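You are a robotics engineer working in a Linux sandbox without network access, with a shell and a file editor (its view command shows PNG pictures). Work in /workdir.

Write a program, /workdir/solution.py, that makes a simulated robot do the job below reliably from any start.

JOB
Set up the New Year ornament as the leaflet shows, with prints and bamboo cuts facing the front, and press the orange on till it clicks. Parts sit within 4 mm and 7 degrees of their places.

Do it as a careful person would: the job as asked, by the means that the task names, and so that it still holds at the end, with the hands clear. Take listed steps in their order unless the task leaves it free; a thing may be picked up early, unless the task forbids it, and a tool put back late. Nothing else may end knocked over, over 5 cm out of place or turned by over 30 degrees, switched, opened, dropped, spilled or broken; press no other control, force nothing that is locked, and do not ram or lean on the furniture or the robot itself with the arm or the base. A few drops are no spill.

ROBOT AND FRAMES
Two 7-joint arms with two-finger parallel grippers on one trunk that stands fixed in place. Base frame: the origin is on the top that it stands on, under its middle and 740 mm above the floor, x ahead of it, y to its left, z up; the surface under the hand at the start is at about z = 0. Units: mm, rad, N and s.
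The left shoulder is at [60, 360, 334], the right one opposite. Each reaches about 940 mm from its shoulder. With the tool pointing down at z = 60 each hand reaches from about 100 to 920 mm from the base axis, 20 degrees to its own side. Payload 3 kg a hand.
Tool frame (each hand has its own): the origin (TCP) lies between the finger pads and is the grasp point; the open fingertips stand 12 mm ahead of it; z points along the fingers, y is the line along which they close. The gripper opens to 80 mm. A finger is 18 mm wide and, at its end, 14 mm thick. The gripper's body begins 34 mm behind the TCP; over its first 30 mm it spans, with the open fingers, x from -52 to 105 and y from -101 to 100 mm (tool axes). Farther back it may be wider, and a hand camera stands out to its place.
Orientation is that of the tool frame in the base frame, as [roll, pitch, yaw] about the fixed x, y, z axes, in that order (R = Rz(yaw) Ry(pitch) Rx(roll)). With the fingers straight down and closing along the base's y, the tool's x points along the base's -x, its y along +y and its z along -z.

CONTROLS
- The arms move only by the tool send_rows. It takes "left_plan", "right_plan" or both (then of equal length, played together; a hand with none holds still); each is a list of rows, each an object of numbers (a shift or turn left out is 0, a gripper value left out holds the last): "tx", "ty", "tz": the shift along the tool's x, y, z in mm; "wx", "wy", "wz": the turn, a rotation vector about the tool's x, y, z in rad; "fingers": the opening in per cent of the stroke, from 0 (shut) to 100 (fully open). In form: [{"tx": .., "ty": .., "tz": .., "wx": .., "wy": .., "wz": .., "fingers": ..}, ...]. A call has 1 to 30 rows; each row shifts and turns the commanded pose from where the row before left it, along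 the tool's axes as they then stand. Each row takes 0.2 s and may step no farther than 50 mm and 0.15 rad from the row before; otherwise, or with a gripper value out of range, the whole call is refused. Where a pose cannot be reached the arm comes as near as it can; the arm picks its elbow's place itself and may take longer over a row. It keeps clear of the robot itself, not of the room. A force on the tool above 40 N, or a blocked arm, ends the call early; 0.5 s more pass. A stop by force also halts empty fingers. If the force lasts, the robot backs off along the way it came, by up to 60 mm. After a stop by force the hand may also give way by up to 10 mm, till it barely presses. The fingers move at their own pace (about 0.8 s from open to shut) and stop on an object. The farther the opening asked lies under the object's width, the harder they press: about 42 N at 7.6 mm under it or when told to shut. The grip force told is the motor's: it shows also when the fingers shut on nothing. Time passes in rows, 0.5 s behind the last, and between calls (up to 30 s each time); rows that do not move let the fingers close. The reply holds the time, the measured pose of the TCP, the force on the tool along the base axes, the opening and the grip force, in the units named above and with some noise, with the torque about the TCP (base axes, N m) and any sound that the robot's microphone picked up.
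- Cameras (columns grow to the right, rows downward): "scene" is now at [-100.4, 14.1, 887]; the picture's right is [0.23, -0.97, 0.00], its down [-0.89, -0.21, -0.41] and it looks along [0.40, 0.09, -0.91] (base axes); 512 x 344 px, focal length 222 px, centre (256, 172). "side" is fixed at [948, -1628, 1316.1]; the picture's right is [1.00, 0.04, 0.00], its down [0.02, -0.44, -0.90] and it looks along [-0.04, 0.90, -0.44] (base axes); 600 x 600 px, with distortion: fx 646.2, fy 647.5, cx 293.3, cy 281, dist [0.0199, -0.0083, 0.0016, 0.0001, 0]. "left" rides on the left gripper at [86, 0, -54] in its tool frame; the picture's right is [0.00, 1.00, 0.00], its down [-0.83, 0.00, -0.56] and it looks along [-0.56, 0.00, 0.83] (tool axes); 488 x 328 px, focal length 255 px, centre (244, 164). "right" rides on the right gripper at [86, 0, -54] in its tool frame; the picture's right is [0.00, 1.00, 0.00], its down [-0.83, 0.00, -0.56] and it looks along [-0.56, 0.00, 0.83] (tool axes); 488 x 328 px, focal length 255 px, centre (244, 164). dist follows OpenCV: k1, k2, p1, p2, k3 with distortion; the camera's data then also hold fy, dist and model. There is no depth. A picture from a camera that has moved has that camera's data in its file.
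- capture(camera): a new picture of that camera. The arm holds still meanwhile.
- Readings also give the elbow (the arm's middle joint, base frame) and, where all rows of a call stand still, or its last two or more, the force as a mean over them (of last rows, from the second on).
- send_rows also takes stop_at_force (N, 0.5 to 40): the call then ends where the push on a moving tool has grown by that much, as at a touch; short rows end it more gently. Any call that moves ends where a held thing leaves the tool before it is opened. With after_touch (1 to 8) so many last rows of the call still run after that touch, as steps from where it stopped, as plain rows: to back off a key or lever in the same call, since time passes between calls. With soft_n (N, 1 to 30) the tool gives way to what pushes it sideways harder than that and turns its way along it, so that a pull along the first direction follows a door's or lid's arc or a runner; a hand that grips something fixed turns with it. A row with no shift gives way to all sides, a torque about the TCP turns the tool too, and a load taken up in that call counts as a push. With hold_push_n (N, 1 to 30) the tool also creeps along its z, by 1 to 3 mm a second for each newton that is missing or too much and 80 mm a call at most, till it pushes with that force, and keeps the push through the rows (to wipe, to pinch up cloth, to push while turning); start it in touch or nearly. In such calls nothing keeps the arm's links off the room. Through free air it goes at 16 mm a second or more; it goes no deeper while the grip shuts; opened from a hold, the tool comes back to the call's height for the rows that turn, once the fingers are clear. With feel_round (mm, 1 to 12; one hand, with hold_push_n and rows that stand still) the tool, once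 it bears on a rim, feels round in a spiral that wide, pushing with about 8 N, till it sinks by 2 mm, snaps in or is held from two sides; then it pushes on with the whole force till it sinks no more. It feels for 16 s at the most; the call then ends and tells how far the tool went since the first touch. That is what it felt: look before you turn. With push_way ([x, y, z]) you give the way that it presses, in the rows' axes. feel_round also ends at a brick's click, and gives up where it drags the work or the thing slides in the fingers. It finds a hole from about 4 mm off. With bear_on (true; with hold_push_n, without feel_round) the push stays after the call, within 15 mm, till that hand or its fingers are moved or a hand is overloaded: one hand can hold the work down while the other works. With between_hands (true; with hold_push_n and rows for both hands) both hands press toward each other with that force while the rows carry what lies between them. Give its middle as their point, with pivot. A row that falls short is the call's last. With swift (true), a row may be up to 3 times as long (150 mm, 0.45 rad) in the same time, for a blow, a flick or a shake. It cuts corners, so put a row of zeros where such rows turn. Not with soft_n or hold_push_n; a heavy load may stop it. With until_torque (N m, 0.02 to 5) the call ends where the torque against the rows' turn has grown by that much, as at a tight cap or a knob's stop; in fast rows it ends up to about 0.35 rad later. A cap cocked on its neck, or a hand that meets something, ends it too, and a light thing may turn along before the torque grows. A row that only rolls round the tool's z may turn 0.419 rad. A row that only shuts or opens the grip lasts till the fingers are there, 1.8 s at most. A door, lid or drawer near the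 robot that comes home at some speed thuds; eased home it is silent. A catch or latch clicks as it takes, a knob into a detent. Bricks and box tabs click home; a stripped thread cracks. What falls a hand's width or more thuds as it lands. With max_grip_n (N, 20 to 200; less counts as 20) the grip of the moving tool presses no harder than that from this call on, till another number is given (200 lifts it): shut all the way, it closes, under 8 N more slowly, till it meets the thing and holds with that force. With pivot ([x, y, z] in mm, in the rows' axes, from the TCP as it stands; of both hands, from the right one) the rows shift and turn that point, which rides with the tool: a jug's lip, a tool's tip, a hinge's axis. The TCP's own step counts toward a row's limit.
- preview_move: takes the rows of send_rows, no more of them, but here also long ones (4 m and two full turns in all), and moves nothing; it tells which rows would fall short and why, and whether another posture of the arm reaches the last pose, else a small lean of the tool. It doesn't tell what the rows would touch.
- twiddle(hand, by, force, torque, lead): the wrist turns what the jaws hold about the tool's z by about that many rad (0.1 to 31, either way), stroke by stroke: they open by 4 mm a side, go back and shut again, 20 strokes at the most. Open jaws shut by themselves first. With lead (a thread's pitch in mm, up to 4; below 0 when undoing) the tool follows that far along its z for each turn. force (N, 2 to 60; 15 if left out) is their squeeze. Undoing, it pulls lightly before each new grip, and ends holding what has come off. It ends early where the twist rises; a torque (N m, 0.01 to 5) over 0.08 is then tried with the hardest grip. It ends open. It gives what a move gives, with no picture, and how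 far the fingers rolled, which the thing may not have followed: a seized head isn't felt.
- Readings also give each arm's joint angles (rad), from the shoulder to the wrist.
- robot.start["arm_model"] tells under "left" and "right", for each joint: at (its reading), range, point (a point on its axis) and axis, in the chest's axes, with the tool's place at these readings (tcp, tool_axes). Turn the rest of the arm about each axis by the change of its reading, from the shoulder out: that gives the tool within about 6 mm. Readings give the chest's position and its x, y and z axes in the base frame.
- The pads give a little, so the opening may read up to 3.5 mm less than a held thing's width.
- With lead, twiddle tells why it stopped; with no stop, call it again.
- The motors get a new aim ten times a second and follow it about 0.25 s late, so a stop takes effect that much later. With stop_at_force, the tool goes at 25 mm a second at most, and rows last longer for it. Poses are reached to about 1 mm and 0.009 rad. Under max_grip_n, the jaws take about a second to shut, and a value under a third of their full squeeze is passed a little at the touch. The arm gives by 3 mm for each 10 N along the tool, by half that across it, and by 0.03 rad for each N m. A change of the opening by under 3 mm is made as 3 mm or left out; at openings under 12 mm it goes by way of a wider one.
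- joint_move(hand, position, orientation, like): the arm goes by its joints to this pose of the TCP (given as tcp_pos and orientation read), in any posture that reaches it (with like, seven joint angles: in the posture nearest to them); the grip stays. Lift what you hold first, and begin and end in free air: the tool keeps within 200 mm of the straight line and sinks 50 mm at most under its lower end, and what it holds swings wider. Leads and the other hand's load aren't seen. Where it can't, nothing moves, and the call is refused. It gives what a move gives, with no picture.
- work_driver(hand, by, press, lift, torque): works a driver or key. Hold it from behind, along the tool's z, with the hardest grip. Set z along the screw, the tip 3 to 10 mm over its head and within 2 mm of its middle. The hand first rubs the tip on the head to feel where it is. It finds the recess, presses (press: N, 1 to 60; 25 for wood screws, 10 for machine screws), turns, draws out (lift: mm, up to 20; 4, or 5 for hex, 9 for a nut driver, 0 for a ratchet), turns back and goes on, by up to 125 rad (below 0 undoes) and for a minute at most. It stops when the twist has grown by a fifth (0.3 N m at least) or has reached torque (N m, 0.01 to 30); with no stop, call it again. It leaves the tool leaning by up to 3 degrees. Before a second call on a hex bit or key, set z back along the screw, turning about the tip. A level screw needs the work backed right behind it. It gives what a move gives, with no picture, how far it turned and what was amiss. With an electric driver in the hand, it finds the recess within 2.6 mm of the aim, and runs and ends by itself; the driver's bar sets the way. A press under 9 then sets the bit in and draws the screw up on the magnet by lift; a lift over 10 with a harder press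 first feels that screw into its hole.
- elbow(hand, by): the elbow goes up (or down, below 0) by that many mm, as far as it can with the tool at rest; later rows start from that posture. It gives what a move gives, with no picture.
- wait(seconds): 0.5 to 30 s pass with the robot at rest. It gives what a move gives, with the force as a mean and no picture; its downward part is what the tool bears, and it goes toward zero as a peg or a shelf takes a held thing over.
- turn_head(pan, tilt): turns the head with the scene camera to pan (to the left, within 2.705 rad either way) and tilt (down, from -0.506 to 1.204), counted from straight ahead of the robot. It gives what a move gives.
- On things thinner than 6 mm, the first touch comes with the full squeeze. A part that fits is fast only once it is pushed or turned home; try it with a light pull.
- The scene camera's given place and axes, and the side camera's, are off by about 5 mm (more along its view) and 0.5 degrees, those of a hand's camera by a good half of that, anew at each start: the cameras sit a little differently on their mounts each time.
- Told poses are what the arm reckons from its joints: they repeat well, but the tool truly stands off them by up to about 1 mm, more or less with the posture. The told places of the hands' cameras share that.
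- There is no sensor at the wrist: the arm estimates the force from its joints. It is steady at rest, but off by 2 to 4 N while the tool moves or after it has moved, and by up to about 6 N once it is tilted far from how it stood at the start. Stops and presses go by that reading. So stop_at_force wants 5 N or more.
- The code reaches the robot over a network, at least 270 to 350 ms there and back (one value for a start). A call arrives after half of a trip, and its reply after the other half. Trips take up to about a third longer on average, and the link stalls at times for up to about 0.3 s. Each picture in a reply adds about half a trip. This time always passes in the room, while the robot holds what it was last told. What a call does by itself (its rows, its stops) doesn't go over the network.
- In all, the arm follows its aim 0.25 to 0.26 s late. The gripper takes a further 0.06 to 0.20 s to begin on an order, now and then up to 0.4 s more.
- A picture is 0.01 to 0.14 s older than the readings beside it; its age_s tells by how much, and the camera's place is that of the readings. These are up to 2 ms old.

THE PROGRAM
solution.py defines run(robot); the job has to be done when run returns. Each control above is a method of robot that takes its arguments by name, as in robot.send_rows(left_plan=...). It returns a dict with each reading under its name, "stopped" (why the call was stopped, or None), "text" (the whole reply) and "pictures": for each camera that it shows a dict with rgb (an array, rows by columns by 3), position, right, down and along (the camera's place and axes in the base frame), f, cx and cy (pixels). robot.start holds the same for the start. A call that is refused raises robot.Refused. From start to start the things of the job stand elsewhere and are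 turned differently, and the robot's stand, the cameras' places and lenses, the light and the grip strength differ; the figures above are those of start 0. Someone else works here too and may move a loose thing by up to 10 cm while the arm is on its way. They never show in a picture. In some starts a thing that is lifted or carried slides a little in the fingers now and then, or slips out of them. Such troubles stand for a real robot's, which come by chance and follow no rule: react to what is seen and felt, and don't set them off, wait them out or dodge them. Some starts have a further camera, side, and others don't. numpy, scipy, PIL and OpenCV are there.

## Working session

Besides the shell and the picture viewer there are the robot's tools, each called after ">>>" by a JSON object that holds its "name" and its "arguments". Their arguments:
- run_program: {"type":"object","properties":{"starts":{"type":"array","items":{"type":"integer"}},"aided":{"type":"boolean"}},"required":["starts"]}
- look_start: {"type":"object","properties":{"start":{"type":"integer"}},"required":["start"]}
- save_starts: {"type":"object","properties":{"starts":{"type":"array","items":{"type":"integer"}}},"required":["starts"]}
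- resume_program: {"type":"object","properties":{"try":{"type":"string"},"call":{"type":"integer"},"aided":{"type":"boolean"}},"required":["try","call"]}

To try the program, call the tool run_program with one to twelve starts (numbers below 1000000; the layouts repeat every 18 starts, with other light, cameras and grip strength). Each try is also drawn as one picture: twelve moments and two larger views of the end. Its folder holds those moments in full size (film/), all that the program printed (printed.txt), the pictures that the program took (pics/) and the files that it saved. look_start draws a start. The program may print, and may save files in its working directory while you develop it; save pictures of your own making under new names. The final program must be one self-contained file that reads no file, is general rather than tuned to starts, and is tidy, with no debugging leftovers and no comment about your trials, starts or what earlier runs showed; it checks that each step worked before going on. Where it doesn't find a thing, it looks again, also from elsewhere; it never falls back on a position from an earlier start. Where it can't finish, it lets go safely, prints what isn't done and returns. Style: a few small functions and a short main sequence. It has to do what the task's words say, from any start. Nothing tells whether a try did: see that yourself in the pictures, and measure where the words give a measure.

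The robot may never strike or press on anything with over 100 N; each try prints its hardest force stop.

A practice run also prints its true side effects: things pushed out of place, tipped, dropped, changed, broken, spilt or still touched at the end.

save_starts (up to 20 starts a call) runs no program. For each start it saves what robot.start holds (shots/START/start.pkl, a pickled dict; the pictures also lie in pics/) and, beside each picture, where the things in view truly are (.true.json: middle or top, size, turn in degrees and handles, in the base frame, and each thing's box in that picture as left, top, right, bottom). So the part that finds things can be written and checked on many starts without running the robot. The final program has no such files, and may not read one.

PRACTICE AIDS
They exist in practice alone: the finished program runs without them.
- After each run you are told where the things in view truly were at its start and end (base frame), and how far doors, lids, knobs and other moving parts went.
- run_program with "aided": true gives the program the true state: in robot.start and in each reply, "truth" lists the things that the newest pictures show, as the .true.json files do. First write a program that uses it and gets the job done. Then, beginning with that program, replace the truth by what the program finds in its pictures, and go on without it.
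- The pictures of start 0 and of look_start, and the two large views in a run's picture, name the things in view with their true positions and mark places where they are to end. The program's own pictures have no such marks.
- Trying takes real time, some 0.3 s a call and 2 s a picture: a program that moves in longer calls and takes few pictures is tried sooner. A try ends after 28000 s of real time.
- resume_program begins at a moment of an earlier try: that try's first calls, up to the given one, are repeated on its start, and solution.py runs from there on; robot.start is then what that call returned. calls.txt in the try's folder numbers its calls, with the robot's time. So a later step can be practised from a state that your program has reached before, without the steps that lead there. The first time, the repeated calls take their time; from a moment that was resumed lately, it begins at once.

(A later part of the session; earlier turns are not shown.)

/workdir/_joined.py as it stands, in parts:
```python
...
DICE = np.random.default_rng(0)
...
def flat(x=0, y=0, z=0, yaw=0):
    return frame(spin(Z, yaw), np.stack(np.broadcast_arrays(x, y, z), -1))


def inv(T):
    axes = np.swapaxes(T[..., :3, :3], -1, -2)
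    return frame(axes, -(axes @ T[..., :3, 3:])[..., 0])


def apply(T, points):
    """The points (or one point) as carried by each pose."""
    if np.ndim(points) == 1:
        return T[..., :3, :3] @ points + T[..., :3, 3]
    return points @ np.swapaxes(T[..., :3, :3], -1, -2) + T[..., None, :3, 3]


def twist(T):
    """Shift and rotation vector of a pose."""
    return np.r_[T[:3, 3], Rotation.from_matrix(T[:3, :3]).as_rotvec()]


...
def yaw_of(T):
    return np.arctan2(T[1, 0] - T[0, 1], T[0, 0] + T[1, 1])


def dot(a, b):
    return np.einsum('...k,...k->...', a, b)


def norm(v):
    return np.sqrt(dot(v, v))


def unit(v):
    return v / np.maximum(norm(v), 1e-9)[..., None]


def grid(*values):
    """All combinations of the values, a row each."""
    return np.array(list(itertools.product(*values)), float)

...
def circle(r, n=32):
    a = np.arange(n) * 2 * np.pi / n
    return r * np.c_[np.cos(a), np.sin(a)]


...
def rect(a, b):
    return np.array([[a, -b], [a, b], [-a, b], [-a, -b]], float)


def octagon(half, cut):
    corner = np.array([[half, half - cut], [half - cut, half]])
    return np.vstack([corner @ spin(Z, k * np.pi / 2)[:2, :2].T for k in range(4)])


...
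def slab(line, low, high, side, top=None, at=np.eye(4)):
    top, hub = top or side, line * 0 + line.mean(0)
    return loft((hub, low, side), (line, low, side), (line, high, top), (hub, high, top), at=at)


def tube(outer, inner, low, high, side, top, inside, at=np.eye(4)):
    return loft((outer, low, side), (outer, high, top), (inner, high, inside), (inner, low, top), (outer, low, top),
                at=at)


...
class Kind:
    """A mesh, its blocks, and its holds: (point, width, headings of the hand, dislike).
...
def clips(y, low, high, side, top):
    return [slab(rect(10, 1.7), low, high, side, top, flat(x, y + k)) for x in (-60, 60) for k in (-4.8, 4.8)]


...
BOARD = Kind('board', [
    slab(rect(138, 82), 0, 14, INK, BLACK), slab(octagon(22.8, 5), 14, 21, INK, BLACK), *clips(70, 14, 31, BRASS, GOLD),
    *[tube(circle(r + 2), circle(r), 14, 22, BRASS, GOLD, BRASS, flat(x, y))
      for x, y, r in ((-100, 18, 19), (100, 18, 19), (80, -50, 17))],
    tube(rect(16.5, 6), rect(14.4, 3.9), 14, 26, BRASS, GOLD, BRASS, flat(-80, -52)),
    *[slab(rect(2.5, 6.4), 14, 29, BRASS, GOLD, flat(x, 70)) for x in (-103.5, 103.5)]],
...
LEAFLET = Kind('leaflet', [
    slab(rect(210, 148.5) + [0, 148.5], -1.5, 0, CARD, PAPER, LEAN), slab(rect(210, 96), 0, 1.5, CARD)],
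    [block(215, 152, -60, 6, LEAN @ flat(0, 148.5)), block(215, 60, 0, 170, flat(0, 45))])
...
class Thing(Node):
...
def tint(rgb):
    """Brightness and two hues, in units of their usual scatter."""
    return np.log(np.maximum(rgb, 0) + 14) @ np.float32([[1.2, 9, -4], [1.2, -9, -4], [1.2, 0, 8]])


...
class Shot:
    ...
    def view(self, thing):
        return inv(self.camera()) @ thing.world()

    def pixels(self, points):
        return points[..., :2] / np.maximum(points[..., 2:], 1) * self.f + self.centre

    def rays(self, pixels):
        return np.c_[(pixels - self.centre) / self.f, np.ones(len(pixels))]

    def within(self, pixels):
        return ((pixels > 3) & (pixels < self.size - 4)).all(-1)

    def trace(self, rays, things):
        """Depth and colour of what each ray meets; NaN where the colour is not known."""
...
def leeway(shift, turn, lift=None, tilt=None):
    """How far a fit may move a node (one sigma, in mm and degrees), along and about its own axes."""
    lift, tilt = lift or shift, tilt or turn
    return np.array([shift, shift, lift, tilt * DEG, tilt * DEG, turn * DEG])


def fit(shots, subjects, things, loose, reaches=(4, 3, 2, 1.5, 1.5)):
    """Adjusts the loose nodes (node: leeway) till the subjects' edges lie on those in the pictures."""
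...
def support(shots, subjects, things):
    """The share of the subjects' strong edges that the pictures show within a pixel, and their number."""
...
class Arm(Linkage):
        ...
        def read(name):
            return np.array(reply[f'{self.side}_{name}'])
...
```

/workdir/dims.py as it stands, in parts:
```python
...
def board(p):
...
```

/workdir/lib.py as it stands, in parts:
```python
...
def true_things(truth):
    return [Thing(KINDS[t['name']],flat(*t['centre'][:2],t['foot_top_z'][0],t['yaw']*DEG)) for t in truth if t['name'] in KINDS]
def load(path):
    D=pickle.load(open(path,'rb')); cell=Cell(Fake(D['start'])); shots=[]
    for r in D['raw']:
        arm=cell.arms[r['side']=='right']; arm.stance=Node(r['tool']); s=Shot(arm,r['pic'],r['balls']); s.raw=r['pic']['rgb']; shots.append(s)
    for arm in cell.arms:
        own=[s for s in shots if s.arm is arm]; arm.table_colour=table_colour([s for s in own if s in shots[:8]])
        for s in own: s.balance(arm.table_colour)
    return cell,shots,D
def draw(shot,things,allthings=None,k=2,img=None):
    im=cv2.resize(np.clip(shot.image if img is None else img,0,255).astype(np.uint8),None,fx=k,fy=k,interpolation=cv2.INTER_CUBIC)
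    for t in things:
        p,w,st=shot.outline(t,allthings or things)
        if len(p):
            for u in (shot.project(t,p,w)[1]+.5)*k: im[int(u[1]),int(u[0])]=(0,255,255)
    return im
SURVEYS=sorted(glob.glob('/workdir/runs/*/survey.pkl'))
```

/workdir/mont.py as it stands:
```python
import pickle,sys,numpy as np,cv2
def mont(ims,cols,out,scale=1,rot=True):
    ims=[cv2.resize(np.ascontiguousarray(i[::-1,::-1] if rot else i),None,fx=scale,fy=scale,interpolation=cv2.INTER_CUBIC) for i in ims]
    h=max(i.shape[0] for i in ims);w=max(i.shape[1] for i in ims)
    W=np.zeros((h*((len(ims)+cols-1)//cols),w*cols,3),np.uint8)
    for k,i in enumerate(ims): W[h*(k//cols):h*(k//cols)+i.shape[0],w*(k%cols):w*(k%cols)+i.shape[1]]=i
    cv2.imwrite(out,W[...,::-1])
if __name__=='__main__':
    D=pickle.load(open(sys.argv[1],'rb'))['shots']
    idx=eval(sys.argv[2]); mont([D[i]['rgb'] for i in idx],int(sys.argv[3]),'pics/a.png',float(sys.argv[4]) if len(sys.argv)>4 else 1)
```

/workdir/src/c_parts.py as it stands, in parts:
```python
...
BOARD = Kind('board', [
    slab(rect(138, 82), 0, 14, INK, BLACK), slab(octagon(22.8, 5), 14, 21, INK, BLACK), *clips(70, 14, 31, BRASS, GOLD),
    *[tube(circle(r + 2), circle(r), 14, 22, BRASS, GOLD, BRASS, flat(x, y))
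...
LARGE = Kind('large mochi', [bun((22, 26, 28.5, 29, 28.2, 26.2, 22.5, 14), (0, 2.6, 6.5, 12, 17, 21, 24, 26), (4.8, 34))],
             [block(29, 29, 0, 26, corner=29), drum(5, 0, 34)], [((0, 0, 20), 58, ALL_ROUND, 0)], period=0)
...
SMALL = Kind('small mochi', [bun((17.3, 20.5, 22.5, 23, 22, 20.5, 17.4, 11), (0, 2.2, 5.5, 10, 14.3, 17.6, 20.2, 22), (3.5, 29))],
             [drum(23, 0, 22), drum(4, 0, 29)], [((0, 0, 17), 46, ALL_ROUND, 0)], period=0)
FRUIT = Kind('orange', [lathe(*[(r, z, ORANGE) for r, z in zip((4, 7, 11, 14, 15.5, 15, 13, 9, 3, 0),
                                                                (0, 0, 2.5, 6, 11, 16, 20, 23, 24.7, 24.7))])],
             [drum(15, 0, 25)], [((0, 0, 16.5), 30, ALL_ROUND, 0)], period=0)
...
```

View /workdir/pics/a.png

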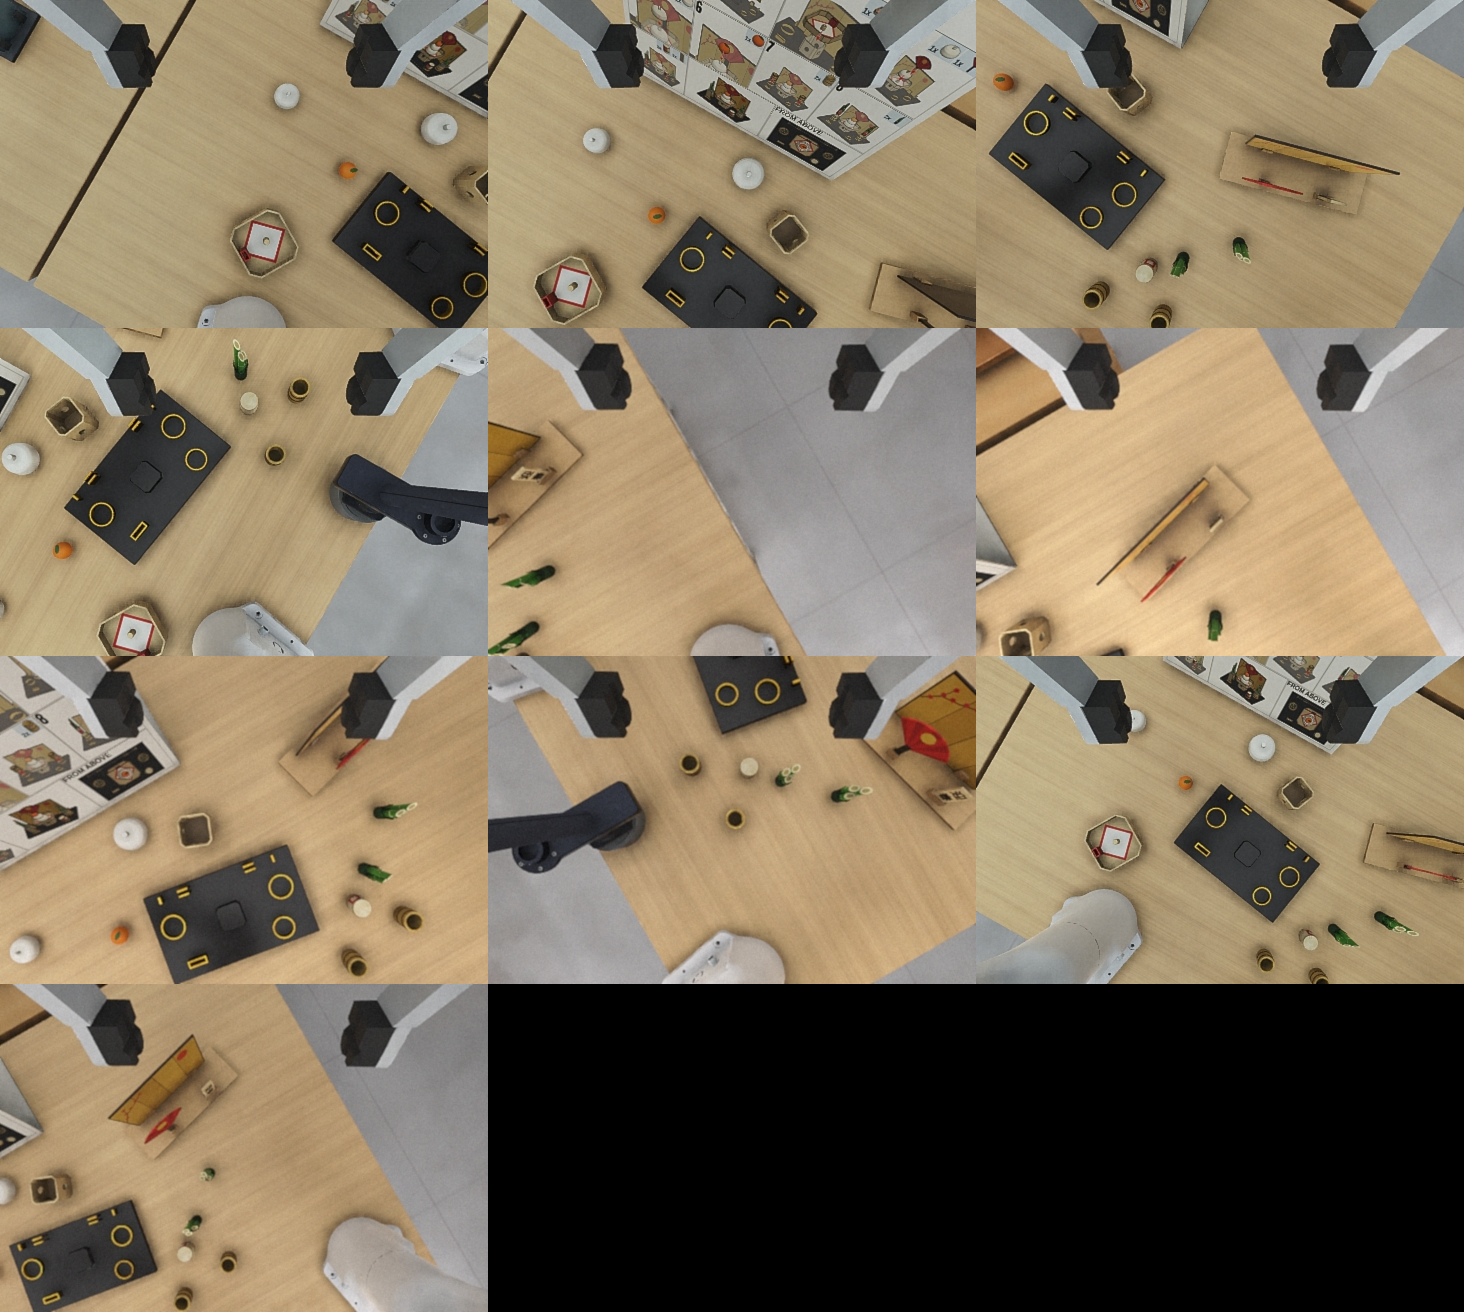

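View /workdir/pics/b.png

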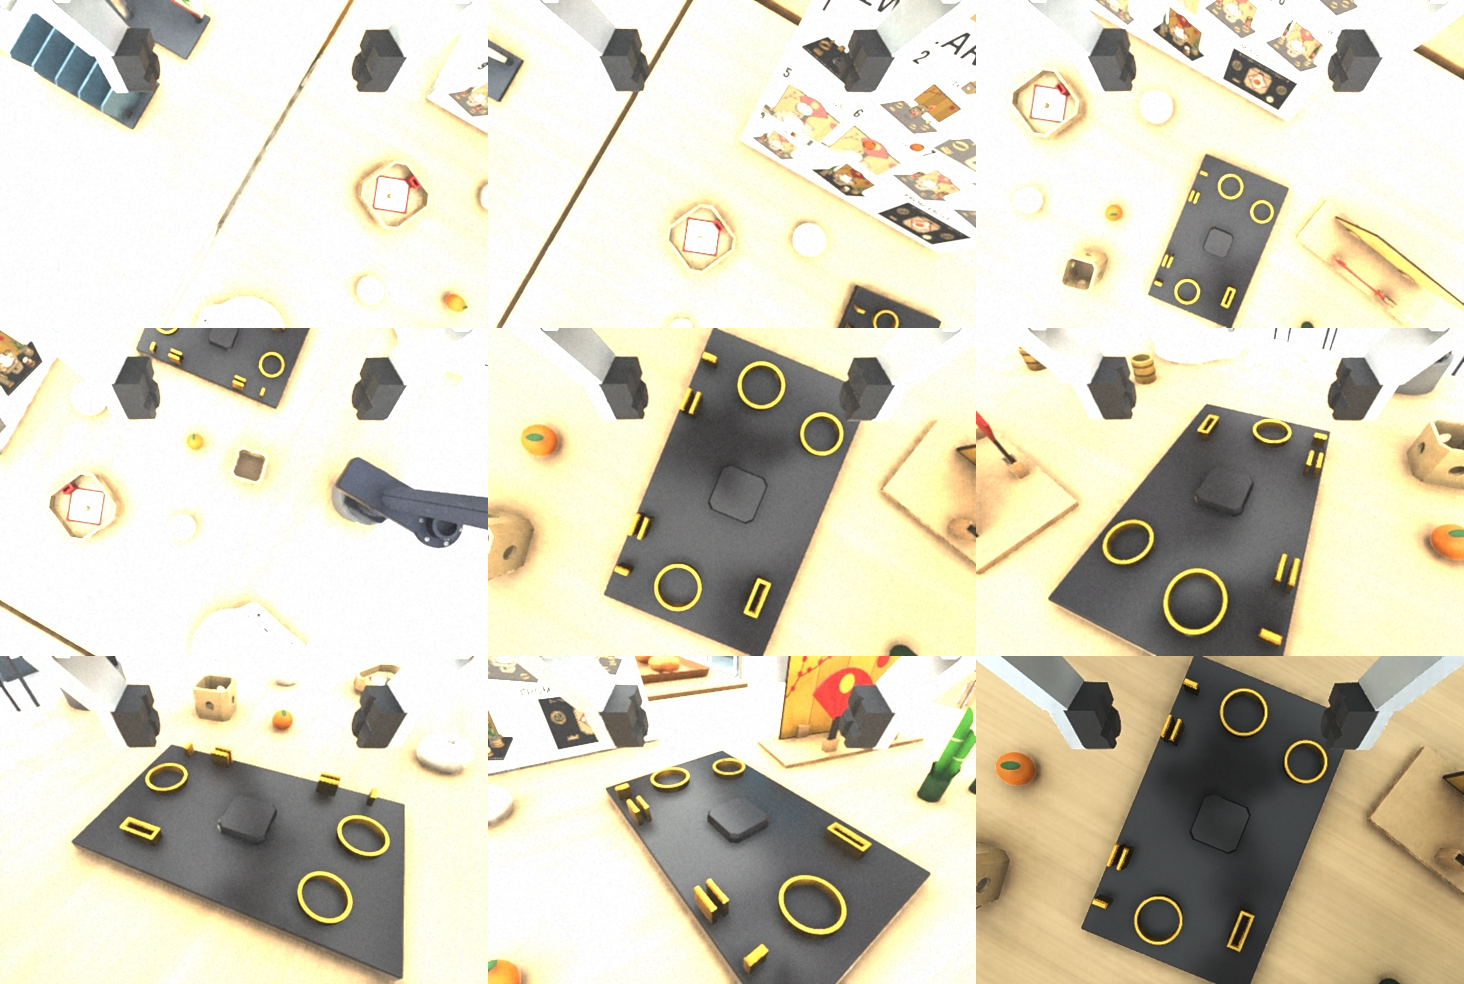

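```bash
cd /workdir && cat > t4.py <<'EOF'
from lib import *
for path in SURVEYS:
    cell,shots,D=load(path); things=true_things(D['truth']); board=[t for t in things if t.kind is BOARD][0]; n=D['n']
    T0={t:t.T for t in things}; M0={a:a.mount.T for a in cell.arms}
    t=time.time()
    loose={board:leeway(3,2,.5,.1),**{a.mount:leeway(4,.6) for a in cell.arms}}
    fit(shots[n:],[board],things,loose,(8,6,4,3,2,1.5))
    loose.update({s.stance:leeway(.5,.1) for s in shots[n:]})
    fit(shots[n:],[board],things,loose,(2,1.5,1.5))
    print(path,'t %.1f'%(time.time()-t),'board',twist(inv(T0[board])@board.T)*[1,1,1,57,57,57],'support',[round(support([s],[board],things)[0],2) for s in shots[n:]])
    for a in cell.arms: print('   ',a.side,twist(inv(M0[a])@a.mount.T)*[1,1,1,57,57,57], 'stance sd',np.std([twist(inv(r['tool'])@s.stance.T)*[1,1,1,57,57,57] for s,r in zip(shots[n:],D['raw'][n:]) if s.arm is a],0))
    if 'start1/' in path: mont([draw(s,things) for s in shots[n+1:n+3]+shots[n+5:n+7]],2,'pics/a.png',1)
EOF
python t4.py
```

```text
/workdir/runs/014_start0/survey.pkl t 1.0 board [ 0.12  0.62 -0.91 -0.16 -0.02  0.24] support [np.float64(0.85), np.float64(0.85), np.float64(0.84), np.float64(0.86), np.float64(0.7), np.float64(0.66), np.float64(0.68), np.float64(0.67)]
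    left [-4.1  -0.75  3.21 -0.08  0.11  0.07] stance sd [0.1  0.08 0.19 0.02 0.01 0.04]
    right [-0.48  0.96  1.35 -0.23  0.05  0.04] stance sd [0.2  0.1  0.22 0.02 0.03 0.02]
/workdir/runs/015_start1/survey.pkl t 0.8 board [ 0.22  0.28 -0.8  -0.05 -0.05 -0.57] support [np.float64(0.83), np.float64(0.8), np.float64(0.86), np.float64(0.77), np.float64(0.69), np.float64(0.71), np.float64(0.62), np.float64(0.7)]
    left [ 4.26 -0.91 -2.   -0.07 -0.41  0.43] stance sd [0.18 0.07 0.24 0.03 0.04 0.04]
    right [-0.49 -3.1   1.9  -0.29 -0.07  0.01] stance sd [0.14 0.26 0.1  0.04 0.03 0.06]
/workdir/runs/015_start14/survey.pkl t 0.9 board [ 0.05 -0.52 -0.89  0.06  0.02  0.05] support [np.float64(0.62), np.float64(0.58), np.float64(0.53), np.float64(0.51), np.float64(0.8), np.float64(0.77), np.float64(0.77), np.float64(0.76)]
    left [ 4.07  1.84 -2.05 -0.04  0.2  -0.42] stance sd [0.23 0.22 0.13 0.01 0.02 0.02]
    right [ 0.34  0.39  4.78 -0.59 -0.25 -0.23] stance sd [0.18 0.3  0.18 0.03 0.03 0.03]
/workdir/runs/015_start2/survey.pkl t 0.9 board [ 0.31 -0.25 -0.27  0.06  0.03 -0.47] support [np.float64(0.78), np.float64(0.63), np.float64(0.83), np.float64(0.78), np.float64(0.85), np.float64(0.68), np.float64(0.88), np.float64(0.78)]
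    left [ 3.19  3.31  1.32  0.27 -0.4   0.11] stance sd [0.19 0.37 0.33 0.04 0.03 0.05]
    right [ 3.31 -0.78  4.58  0.46 -0.17 -0.13] stance sd [0.37 0.21 0.12 0.04 0.04 0.01]
/workdir/runs/015_start3/survey.pkl t 0.8 board [-0.59  0.67 -1.49 -0.1  -0.05  0.1 ] support [np.float64(0.82), np.float64(0.77), np.float64(0.75), np.float64(0.8), np.float64(0.71), np.float64(0.76), np.float64(0.61), np.float64(0.68)]
    left [-0.13  1.02  6.9   0.33  0.02 -0.27] stance sd [0.19 0.31 0.12 0.05 0.02 0.04]
    right [-1.88 -1.44  2.45 -0.14 -0.29 -0.01] stance sd [0.16 0.28 0.23 0.04 0.04 0.04]
/workdir/runs/015_start35/survey.pkl t 0.8 board [ 0.29  0.33 -0.55  0.17 -0.02 -0.56] support [np.float64(0.64), np.float64(0.61), np.float64(0.6), np.float64(0.57), np.float64(0.81), np.float64(0.63), np.float64(0.76), np.float64(0.74)]
    left [-1.41  1.19 -2.98 -0.01 -0.47  0.09] stance sd [0.3  0.09 0.17 0.03 0.05 0.02]
    right [ 0.79 -2.06  0.84  0.26 -0.14 -0.05] stance sd [0.06 0.22 0.12 0.02 0.03 0.04]
/workdir/runs/015_start5/survey.pkl t 0.8 board [-0.24  0.04 -0.33 -0.04  0.02  0.07] support [np.float64(0.8), np.float64(0.75), np.float64(0.71), np.float64(0.77), np.float64(0.76), np.float64(0.65), np.float64(0.7), np.float64(0.65)]
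    left [ 0.02 -1.51 -3.35  0.32  0.32 -0.3 ] stance sd [0.31 0.24 0.11 0.04 0.03 0.02]
    right [1.59 3.22 3.99 0.05 0.04 0.21] stance sd [0.3  0.34 0.17 0.03 0.06 0.03]
/workdir/runs/015_start53/survey.pkl t 0.8 board [ 0.07 -0.48 -0.78  0.07 -0.03 -0.47] support [np.float64(0.82), np.float64(0.77), np.float64(0.81), np.float64(0.77), np.float64(0.86), np.float64(0.81), np.float64(0.85), np.float64(0.81)]
    left [-0.97  1.8  -3.78  0.1  -0.42  0.18] stance sd [0.19 0.31 0.14 0.04 0.01 0.03]
    right [-0.92 -0.71 -8.3   0.23 -0.12  0.02] stance sd [0.12 0.28 0.25 0.03 0.04 0.04]
/workdir/runs/015_start54/survey.pkl t 0.8 board [ 0.11  0.86 -0.75 -0.08  0.03  0.16] support [np.float64(0.76), np.float64(0.76), np.float64(0.7), np.float64(0.75), np.float64(0.66), np.float64(0.64), np.float64(0.66), np.float64(0.62)]
    left [ 1.91  2.38  3.16 -0.19  0.09  0.12] stance sd [0.26 0.28 0.55 0.02 0.02 0.03]
    right [ 4.1  -2.95  1.72 -0.11  0.31 -0.16] stance sd [0.23 0.26 0.19 0.06 0.02 0.02]
```

View /workdir/pics/a.png

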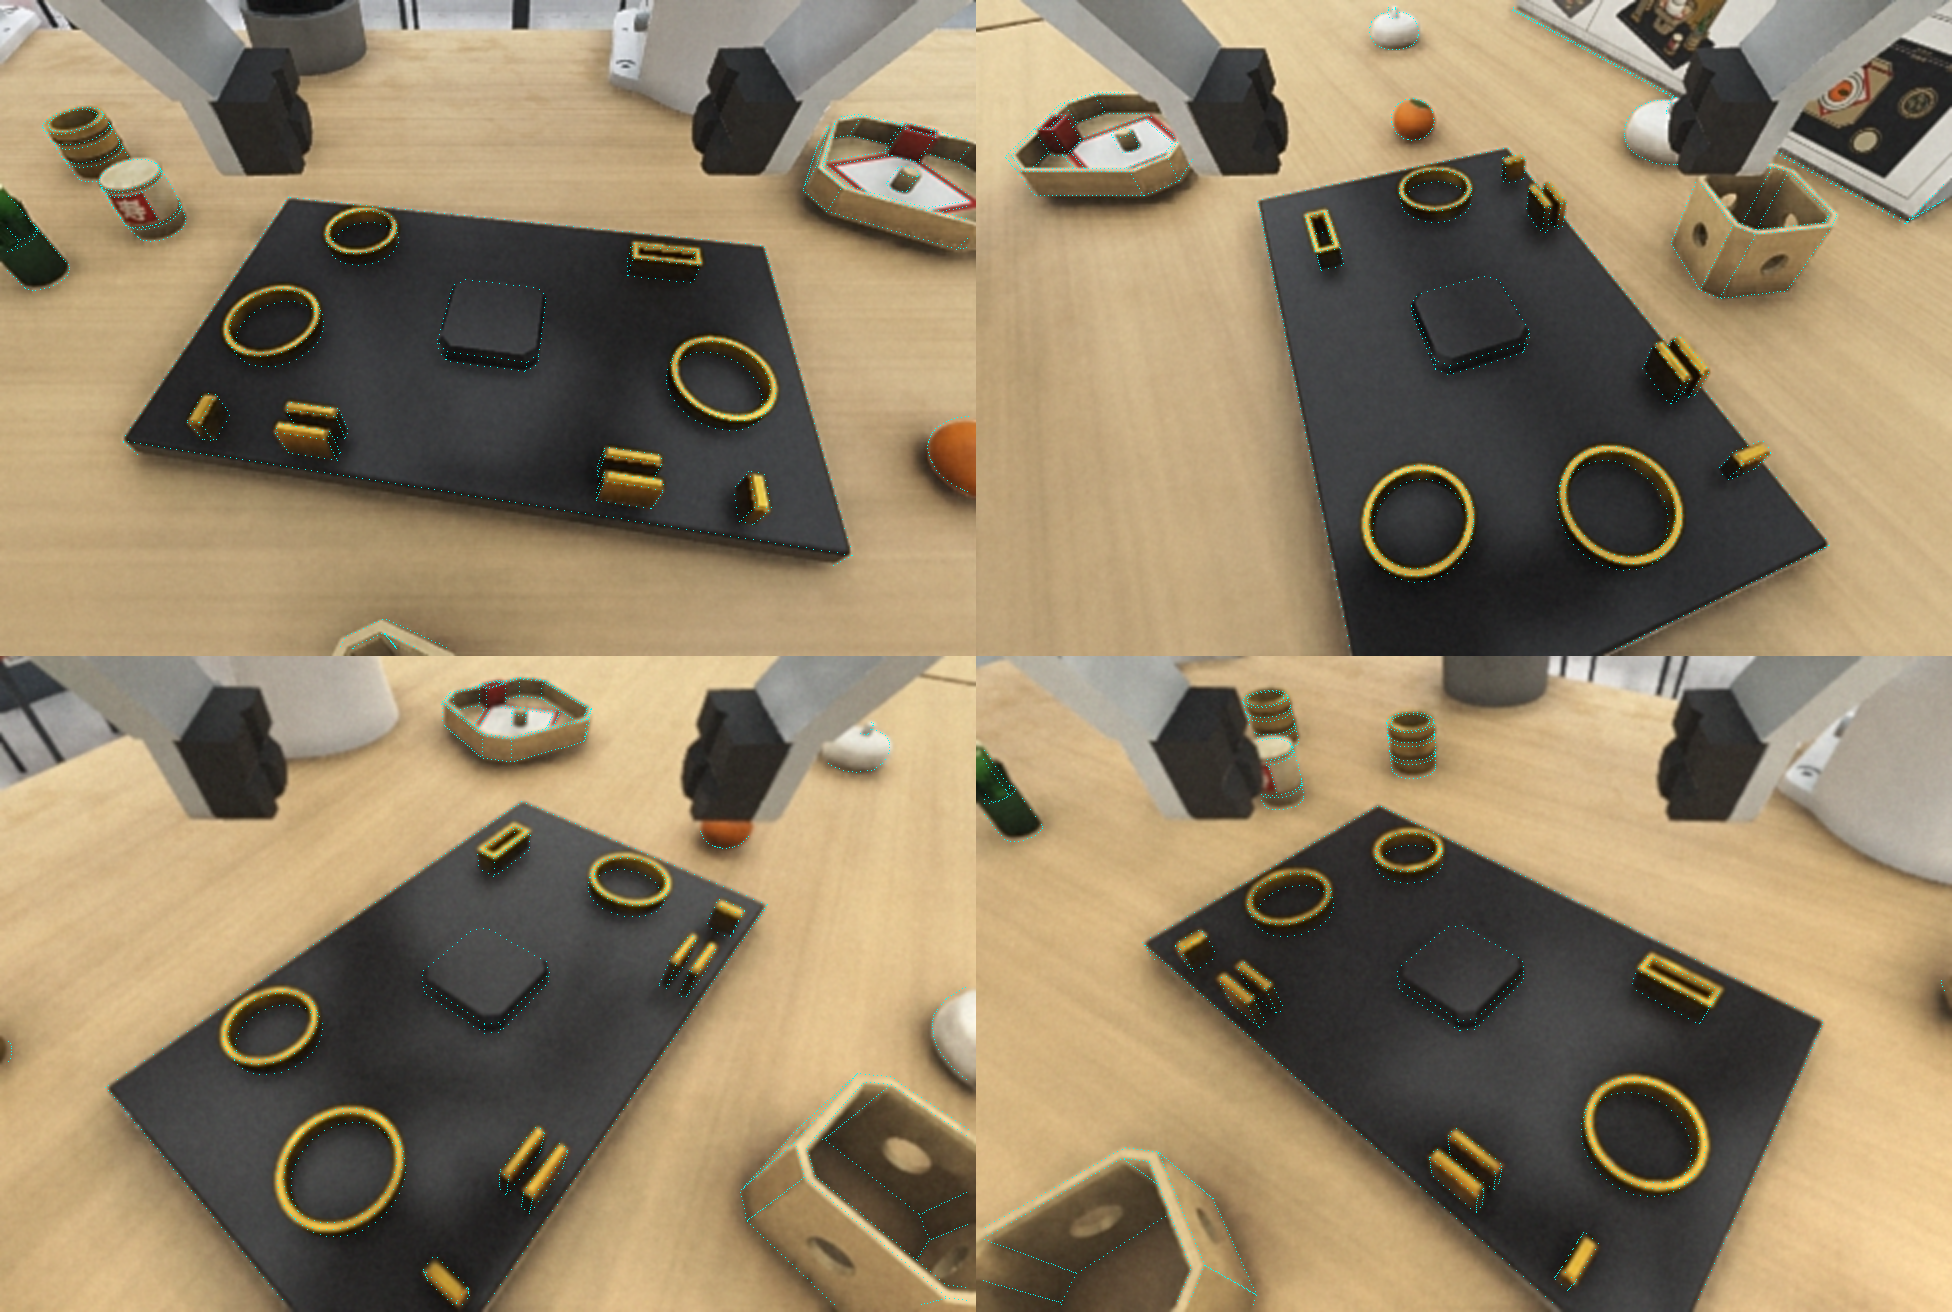

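```bash
cd /workdir && cat > t5.py <<'EOF'
from lib import *
INK,BLACK,BRASS,GOLD=S.INK,S.BLACK,S.BRASS,S.GOLD
def pieces():
    P={'slab':[slab(rect(138, 82), 0, 14, INK, BLACK)],'boss':[slab(octagon(22.8, 5), 14, 21, INK, BLACK)]}
    c=clips(70, 14, 31, BRASS, GOLD); P['clipL']=c[:2];P['clipR']=c[2:]
    for x, y, r in ((-100, 18, 19), (100, 18, 19), (80, -50, 17)): P[f'ring{x}']=[tube(circle(r + 2), circle(r), 14, 22, BRASS, GOLD, BRASS, flat(x, y))]
    P['sock']=[tube(rect(16.5, 6), rect(14.4, 3.9), 14, 26, BRASS, GOLD, BRASS, flat(-80, -52))]
    for x in (-103.5, 103.5): P[f'stop{x}']=[slab(rect(2.5, 6.4), 14, 29, BRASS, GOLD, flat(x, 70))]
    return {k:Kind(k,v,[]) for k,v in P.items()}
K=pieces(); res={k:[] for k in K}; zs={}
for path in SURVEYS:
    if 'start14' in path: continue
    cell,shots,D=load(path); things=true_things(D['truth']); board=[t for t in things if t.kind is BOARD][0]; n=D['n']
    loose={board:leeway(3,2,.5,.1),**{a.mount:leeway(4,.6) for a in cell.arms}}
    fit(shots[n:],[board],things,loose,(8,6,4,3,2,1.5))
    sub=[Thing(k,np.eye(4),board) for k in K.values()]; rest=[t for t in things if t is not board]
    board.T=flat(*board.T[:2,3],0,yaw_of(board.T))
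    loose={board:leeway(3,2,.001,.001),**{a.mount:leeway(4,.6) for a in cell.arms}}
    loose.update({s.stance:leeway(.3,.05) for s in shots}); loose.update({t:leeway(1,.01,2,.01) for t in sub})
    parts=[t for t in rest if t.kind not in(LEAFLET,)]
    loose.update({t:leeway(1,1,2,.01) for t in parts})
    fit(shots,sub+parts,sub+rest,loose,(4,2,1.5,1.5))
    for t in sub: res[t.name].append(t.T[:3,3])
    for t,u in zip(things,D['truth']):
        if t in parts: zs.setdefault(t.name,[]).append(np.r_[t.T[2,3]-u['foot_top_z'][0],support(shots,[t],things)[0]])
    # focal length check
    out=[]
    for a in cell.arms:
        own=[s for s in shots if s.arm is a]; f0=own[0].f; sc=[]
        out.append(np.mean([twist(inv(r['tool'])@s.stance.T)[:3]@r['tool'][2,:3] for s,r in zip(shots[:n],D['raw'][:n]) if s.arm is a]))
    print(path,'mean z shift of far views',np.round(out,2))
for k,v in res.items(): print(k,np.mean(v,0),np.std(v,0))
for k,v in zs.items(): print(k,np.mean(v,0),np.std(v,0))
EOF
python t5.py
```

```text
/workdir/runs/014_start0/survey.pkl mean z shift of far views [0.09 0.1 ]
/workdir/runs/015_start1/survey.pkl mean z shift of far views [0.09 0.05]
/workdir/runs/015_start2/survey.pkl mean z shift of far views [0.07 0.07]
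/workdir/runs/015_start3/survey.pkl mean z shift of far views [0.14 0.2 ]
/workdir/runs/015_start35/survey.pkl mean z shift of far views [0.13 0.02]
/workdir/runs/015_start5/survey.pkl mean z shift of far views [0.1  0.17]
/workdir/runs/015_start53/survey.pkl mean z shift of far views [0.02 0.01]
/workdir/runs/015_start54/survey.pkl mean z shift of far views [0.18 0.08]
slab [-0.04  0.01 -1.41] [0.04 0.08 0.36]
boss [ 0.04 -0.05 -0.21] [0.1  0.04 0.23]
clipL [-0.08  0.14 -0.15] [0.1  0.15 0.26]
clipR [0.05 0.16 0.01] [0.08 0.14 0.34]
ring-100 [-0.22 -0.02  0.11] [0.17 0.05 0.23]
ring100 [ 0.23 -0.01  0.  ] [0.18 0.05 0.21]
ring80 [ 0.2  -0.17 -0.07] [0.15 0.17 0.23]
sock [-0.2  -0.22  0.17] [0.14 0.16 0.25]
stop-103.5 [-0.25  0.08 -2.45] [0.2  0.13 0.19]
stop103.5 [ 0.27  0.08 -2.33] [0.13 0.1  0.36]
foot [0.05 0.84] [0.25 0.02]
tray [-0.02  0.84] [0.38 0.03]
large mochi [-0.43  0.  ] [0.33 0.  ]
tub [1.18 0.79] [0.51 0.04]
bamboo [0.79 0.81] [0.38 0.03]
barrel [0.34 0.85] [0.39 0.04]
screen [-0.71  0.88] [0.84 0.04]
fan [0.27 0.89] [0.42 0.02]
plaque [-0.13  0.78] [0.55 0.05]
orange [-0.86  0.93] [0.28 0.05]
holder [0.19 0.6 ] [0.49 0.03]
small mochi [-0.45  0.  ] [0.42 0.  ]
```

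```bash
cd /workdir && python - <<'EOF'
import re
p='src/c_parts.py'; s=open(p).read()
s=s.replace("slab(rect(2.5, 6.4), 14, 29,","slab(rect(2.5, 6.4), 14, 26.5,")
s=s.replace("slab(rect(138, 82), 0, 14, INK, BLACK),","slab(rect(137.8, 81.8), -1, 13, INK, BLACK),")
open(p,'w').write(s)
EOF
cat >> lib.py <<'EOF'
def posed(path):
    """a survey with mounts and things fitted from the truth"""
    cell,shots,D=load(path); things=true_things(D['truth']); board=[t for t in things if t.kind is BOARD][0]; n=D['n']
    loose={board:leeway(3,2,.1,.01),**{a.mount:leeway(4,.6) for a in cell.arms}}
    fit(shots[n:],[board],things,loose,(8,6,4,3,2,1.5))
    loose.update({s.stance:leeway(.3,.05) for s in shots}); loose.update({t:leeway(.4,.4,.01,.01) for t in things if t is not board})
    fit(shots,things,things,loose,(4,2,1.5))
    return cell,shots,D,things
EOF
cat > t6.py <<'EOF'
from lib import *
import collections
names={v:k for k,v in vars(S).items() if isinstance(v,tuple) and len(v)==3 and k.isupper() and isinstance(v[0],int)}
acc=collections.defaultdict(list); tab=[]
for path in SURVEYS:
    if 'start14' in path: continue
    cell,shots,D,things=posed(path)
    for s in shots:
        for t in things:
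            v=s.view(t); sh=t.shape
            idx=DICE.choice(len(sh.faces),1500,p=(lambda a:a/a.sum())(norm(np.cross(sh.faces[:,1]-sh.faces[:,0],sh.faces[:,2]-sh.faces[:,0]))**.7))
            P=np.einsum('nc,nck->nk',DICE.dirichlet([1,1,1],len(idx)),sh.faces[idx]); p=apply(v,P); px=s.pixels(p)
            k=s.within(px)&(p[:,2]>50)&(dot(sh.normals[idx]@v[:3,:3].T,unit(p))<-.25)
            if not k.any(): continue
            idx,P,p,px=idx[k],P[k],p[k],px[k]
            d,c=s.trace(s.rays(px),things); k=d>p[:,2]-.3
            u=np.round(px[k]).astype(int); col=s.image[u[:,1],u[:,0]]
            for i,cc,pp in zip(idx[k],col,P[k]):
                nz=sh.normals[i,2]; key=(t.name,names[tuple(sh.colours[i].astype(int))],int(np.round(nz*2)) if t.kind not in(LARGE,SMALL,FRUIT) else int(pp[2]//4))
                acc[key].append(cc)
        px=grid(range(10,480,12),range(10,320,12)); d,c=s.trace(s.rays(px),things); k=(c==S.TABLE).all(1); tab.append(s.image[px[k,1].astype(int),px[k,0].astype(int)])
def show(k,v):
    v=np.array(v); t=tint(v); print(k,len(v),np.median(v,0).round(),'tint',np.median(t,0).round(1),'sd',(1.48*np.median(abs(t-np.median(t,0)),0)).round(1))
show('table',np.vstack(tab))
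for k in sorted(acc):
    if len(acc[k])>80: show(k,acc[k])
EOF
python t6.py
```

```text
table 83227 [191. 165. 125.] tint [18.5  1.3 -2.7] sd [0.3 0.1 0.2]
('bamboo', 'CUT', 1) 5944 [183. 174. 132.] tint [18.6  0.4 -2.2] sd [0.5 0.3 0.3]
('bamboo', 'GREEN', 0) 19493 [52. 82. 35.] tint [15.2 -2.7 -3.6] sd [1.1 1.4 0.9]
('bamboo', 'PINE', 0) 15465 [36. 44. 28.] tint [14.  -0.9 -2.1] sd [0.6 1.4 1. ]
('bamboo', 'PINE', 2) 2977 [33. 42. 26.] tint [13.8 -1.6 -2.3] sd [0.7 1.1 1.1]
('bamboo', 'PITH', 1) 3881 [163. 152. 106.] tint [18.1  0.6 -2.8] sd [0.6 0.2 0.5]
('barrel', 'BROWN', 0) 2824 [113.  89.  60.] tint [16.5  1.8 -3.3] sd [0.9 0.5 0.5]
('barrel', 'CREAM', 2) 9668 [196. 186. 153.] tint [18.9  0.5 -1.6] sd [0.3 0.1 0.2]
('barrel', 'DIM_CREAM', 0) 11581 [116.  95.  68.] tint [16.8  1.4 -2.9] sd [0.9 0.3 0.4]
('barrel', 'DIM_CREAM', 1) 1985 [161. 141. 109.] tint [18.   1.  -2.4] sd [0.6 0.3 0.4]
('barrel', 'RED', 0) 3158 [124.  79.  59.] tint [16.5  3.1 -3.4] sd [1.3 1.5 1.3]
('board', 'BLACK', 2) 35737 [51. 51. 51.] tint [15.   0.1  0.1] sd [0.6 0.2 0.2]
('board', 'BRASS', 0) 15277 [51. 37. 17.] tint [13.8  1.9 -5.6] sd [1.3 0.7 2.8]
('board', 'GOLD', 2) 9378 [174. 146.  77.] tint [17.8  1.5 -5.1] sd [0.7 0.3 1.3]
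('board', 'INK', 0) 2845 [48. 42. 36.] tint [14.5  1.  -1.6] sd [1.3 0.6 1.3]
('fan', 'INK', 0) 1981 [60. 43. 30.] tint [14.6  1.8 -3.1] sd [0.9 0.5 0.7]
('fan', 'INK', 2) 136 [112.  56.  41.] tint [15.7  5.5 -4.1] sd [1.1 2.3 0.5]
('fan', 'LEAF_GOLD', 0) 1279 [166. 121.  50.] tint [17.1  2.7 -6.9] sd [0.3 0.8 1. ]
('fan', 'RED', -2) 353 [101.  45.  31.] tint [15.   5.7 -4.6] sd [0.7 2.4 1.5]
('fan', 'RED', 0) 6604 [133.  38.  31.] tint [15.3  9.2 -5.3] sd [0.5 1.2 0.6]
('fan', 'RED', 1) 1456 [149.  66.  47.] tint [16.3  6.1 -4.7] sd [0.7 2.1 0.7]
('fan', 'RED', 2) 3115 [156.  65.  48.] tint [16.4  6.7 -4.8] sd [0.6 1.7 0.6]
('foot', 'DARK_WOOD', 0) 9258 [81. 66. 46.] tint [15.6  1.4 -2.9] sd [1.1 0.2 0.5]
('foot', 'DIM_WOOD', 0) 12980 [129. 104.  69.] tint [17.   1.7 -3.5] sd [0.7 0.2 0.3]
('foot', 'WOOD', 2) 5946 [188. 168. 130.] tint [18.6  1.  -2.3] sd [0.5 0.1 0.3]
('holder', 'BEECH', 2) 19757 [154. 126.  89.] tint [17.6  1.6 -3.1] sd [0.8 0.2 0.3]
('holder', 'DARK_WOOD', 0) 89 [93. 69. 48.] tint [15.8  1.9 -3.4] sd [0.8 0.3 0.5]
('holder', 'DIM_BEECH', 0) 4764 [110.  83.  54.] tint [16.3  2.1 -3.7] sd [0.7 0.3 0.5]
('large mochi', 'PAPER', 0) 229 [83. 70. 55.] tint [15.9  1.2 -2.2] sd [0.5 0.2 0.3]
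('large mochi', 'PAPER', 1) 1370 [107.  94.  77.] tint [16.8  1.  -1.7] sd [0.9 0.2 0.3]
('large mochi', 'PAPER', 2) 2290 [136. 124. 107.] tint [17.7  0.7 -1.3] sd [0.5 0.2 0.3]
('large mochi', 'PAPER', 3) 3416 [158. 148. 131.] tint [18.3  0.5 -1.1] sd [0.4 0.2 0.2]
('large mochi', 'PAPER', 4) 4998 [175. 166. 152.] tint [18.7  0.4 -0.8] sd [0.4 0.2 0.3]
('large mochi', 'PAPER', 5) 8642 [199. 197. 188.] tint [19.2  0.1 -0.4] sd [0.3 0.2 0.2]
('large mochi', 'PAPER', 6) 16084 [209. 210. 206.] tint [19.4 -0.  -0.2] sd [0.2 0.1 0.1]
('large mochi', 'PAPER', 7) 576 [146. 143. 133.] tint [18.2  0.1 -0.5] sd [0.5 0.2 0.2]
('large mochi', 'PAPER', 8) 1643 [198. 200. 195.] tint [19.3 -0.  -0.2] sd [0.4 0.1 0.2]
('leaflet', 'CARD', 0) 399 [134. 120.  97.] tint [17.5  0.9 -1.8] sd [0.8 0.3 0.6]
('leaflet', 'CARD', 2) 876 [149. 148. 138.] tint [18.2 -0.  -0.4] sd [0.8 0.2 0.3]
('leaflet', 'PAPER', 1) 10297 [164. 155. 144.] tint [18.4  0.3 -0.6] sd [1.2 0.2 0.4]
('orange', 'ORANGE', 0) 310 [84. 53. 32.] tint [15.1  3.4 -4.5] sd [0.9 0.8 1. ]
('orange', 'ORANGE', 1) 1469 [95. 54. 30.] tint [15.2  4.2 -5.4] sd [1.1 0.8 0.9]
('orange', 'ORANGE', 2) 3037 [123.  68.  33.] tint [15.8  4.7 -6.3] sd [0.9 0.8 1.1]
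('orange', 'ORANGE', 3) 5063 [151.  82.  36.] tint [16.3  5.  -7.2] sd [0.6 0.8 1.2]
('orange', 'ORANGE', 4) 9012 [174.  97.  40.] tint [16.7  4.9 -7.6] sd [0.6 0.8 1.5]
('orange', 'ORANGE', 5) 17885 [190. 112.  48.] tint [17.2  4.3 -7.3] sd [0.4 0.9 1.6]
('orange', 'ORANGE', 6) 4970 [148. 106.  51.] tint [16.8  2.7 -6.2] sd [0.9 1.7 1.3]
('plaque', 'DIM_WOOD', 0) 11734 [128. 105.  73.] tint [17.   1.5 -3.2] sd [1.1 0.3 0.5]
('plaque', 'WOOD', 2) 3859 [187. 166. 126.] tint [18.5  1.  -2.5] sd [0.3 0.2 0.3]
('screen', 'INK', 0) 2056 [130.  91.  39.] tint [16.3  2.6 -6.9] sd [0.7 0.4 1.3]
('screen', 'INK', 2) 883 [85. 68. 49.] tint [15.7  1.5 -2.6] sd [0.9 0.4 1. ]
('screen', 'LEAF_GOLD', 0) 4150 [145. 104.  43.] tint [16.7  2.6 -6.9] sd [0.5 0.2 0.7]
('screen', 'RED', 0) 360 [152.  60.  35.] tint [16.   7.  -6.6] sd [0.4 2.2 0.7]
('small mochi', 'PAPER', 0) 422 [107.  91.  70.] tint [16.7  1.3 -2.5] sd [0.7 0.2 0.4]
('small mochi', 'PAPER', 1) 1620 [129. 115.  97.] tint [17.4  0.9 -1.6] sd [0.6 0.2 0.4]
('small mochi', 'PAPER', 2) 2974 [151. 139. 122.] tint [18.1  0.6 -1.2] sd [0.4 0.2 0.3]
('small mochi', 'PAPER', 3) 4445 [169. 161. 145.] tint [18.5  0.4 -0.9] sd [0.4 0.2 0.3]
('small mochi', 'PAPER', 4) 8012 [198. 194. 184.] tint [19.2  0.2 -0.5] sd [0.3 0.2 0.2]
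('small mochi', 'PAPER', 5) 13549 [209. 209. 205.] tint [19.4 -0.  -0.2] sd [0.2 0.1 0.2]
('small mochi', 'PAPER', 6) 585 [156. 152. 142.] tint [18.3  0.2 -0.6] sd [0.5 0.2 0.3]
('small mochi', 'PAPER', 7) 1082 [199. 199. 190.] tint [19.3  0.  -0.2] sd [0.4 0.1 0.2]
('tray', 'DARK_RED', 0) 615 [89. 41. 31.] tint [14.9  5.3 -3.8] sd [1.  1.9 0.8]
('tray', 'DARK_WOOD', 0) 2986 [100.  83.  56.] tint [16.3  1.4 -3.2] sd [0.8 0.3 0.4]
('tray', 'DIM_WOOD', 0) 4001 [130. 106.  72.] tint [17.1  1.6 -3.4] sd [0.6 0.3 0.4]
('tray', 'FLOOR', 2) 6208 [164. 139. 105.] tint [18.   1.  -2.5] sd [1.1 0.4 0.4]
('tray', 'INK', 0) 241 [91. 26. 24.] tint [14.3  8.1 -4.1] sd [1.2 1.8 0.9]
('tray', 'RED', 2) 2643 [151.  81.  68.] tint [16.9  4.8 -3.3] sd [0.9 1.9 1.1]
('tray', 'WHITE', 2) 3763 [205. 204. 203.] tint [19.4 -0.  -0.1] sd [0.3 0.1 0.2]
('tray', 'WOOD', 2) 3599 [186. 169. 133.] tint [18.6  0.9 -2.1] sd [0.5 0.2 0.3]
('tub', 'DARK_WOOD', 0) 9450 [63. 50. 26.] tint [14.6  1.7 -4.4] sd [1.  0.3 1.3]
('tub', 'DIM_STRAW', 0) 19610 [104.  80.  45.] tint [16.1  2.1 -4.7] sd [0.7 0.3 0.6]
('tub', 'ROPE', 0) 6028 [86. 63. 32.] tint [15.3  2.2 -5. ] sd [0.7 0.3 0.8]
('tub', 'ROPE', 2) 2954 [46. 37. 23.] tint [13.9  1.5 -3.9] sd [0.6 0.4 1.6]
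('tub', 'STRAW', 2) 8360 [163. 138.  87.] tint [17.8  1.4 -3.9] sd [0.4 0.2 0.4]
```

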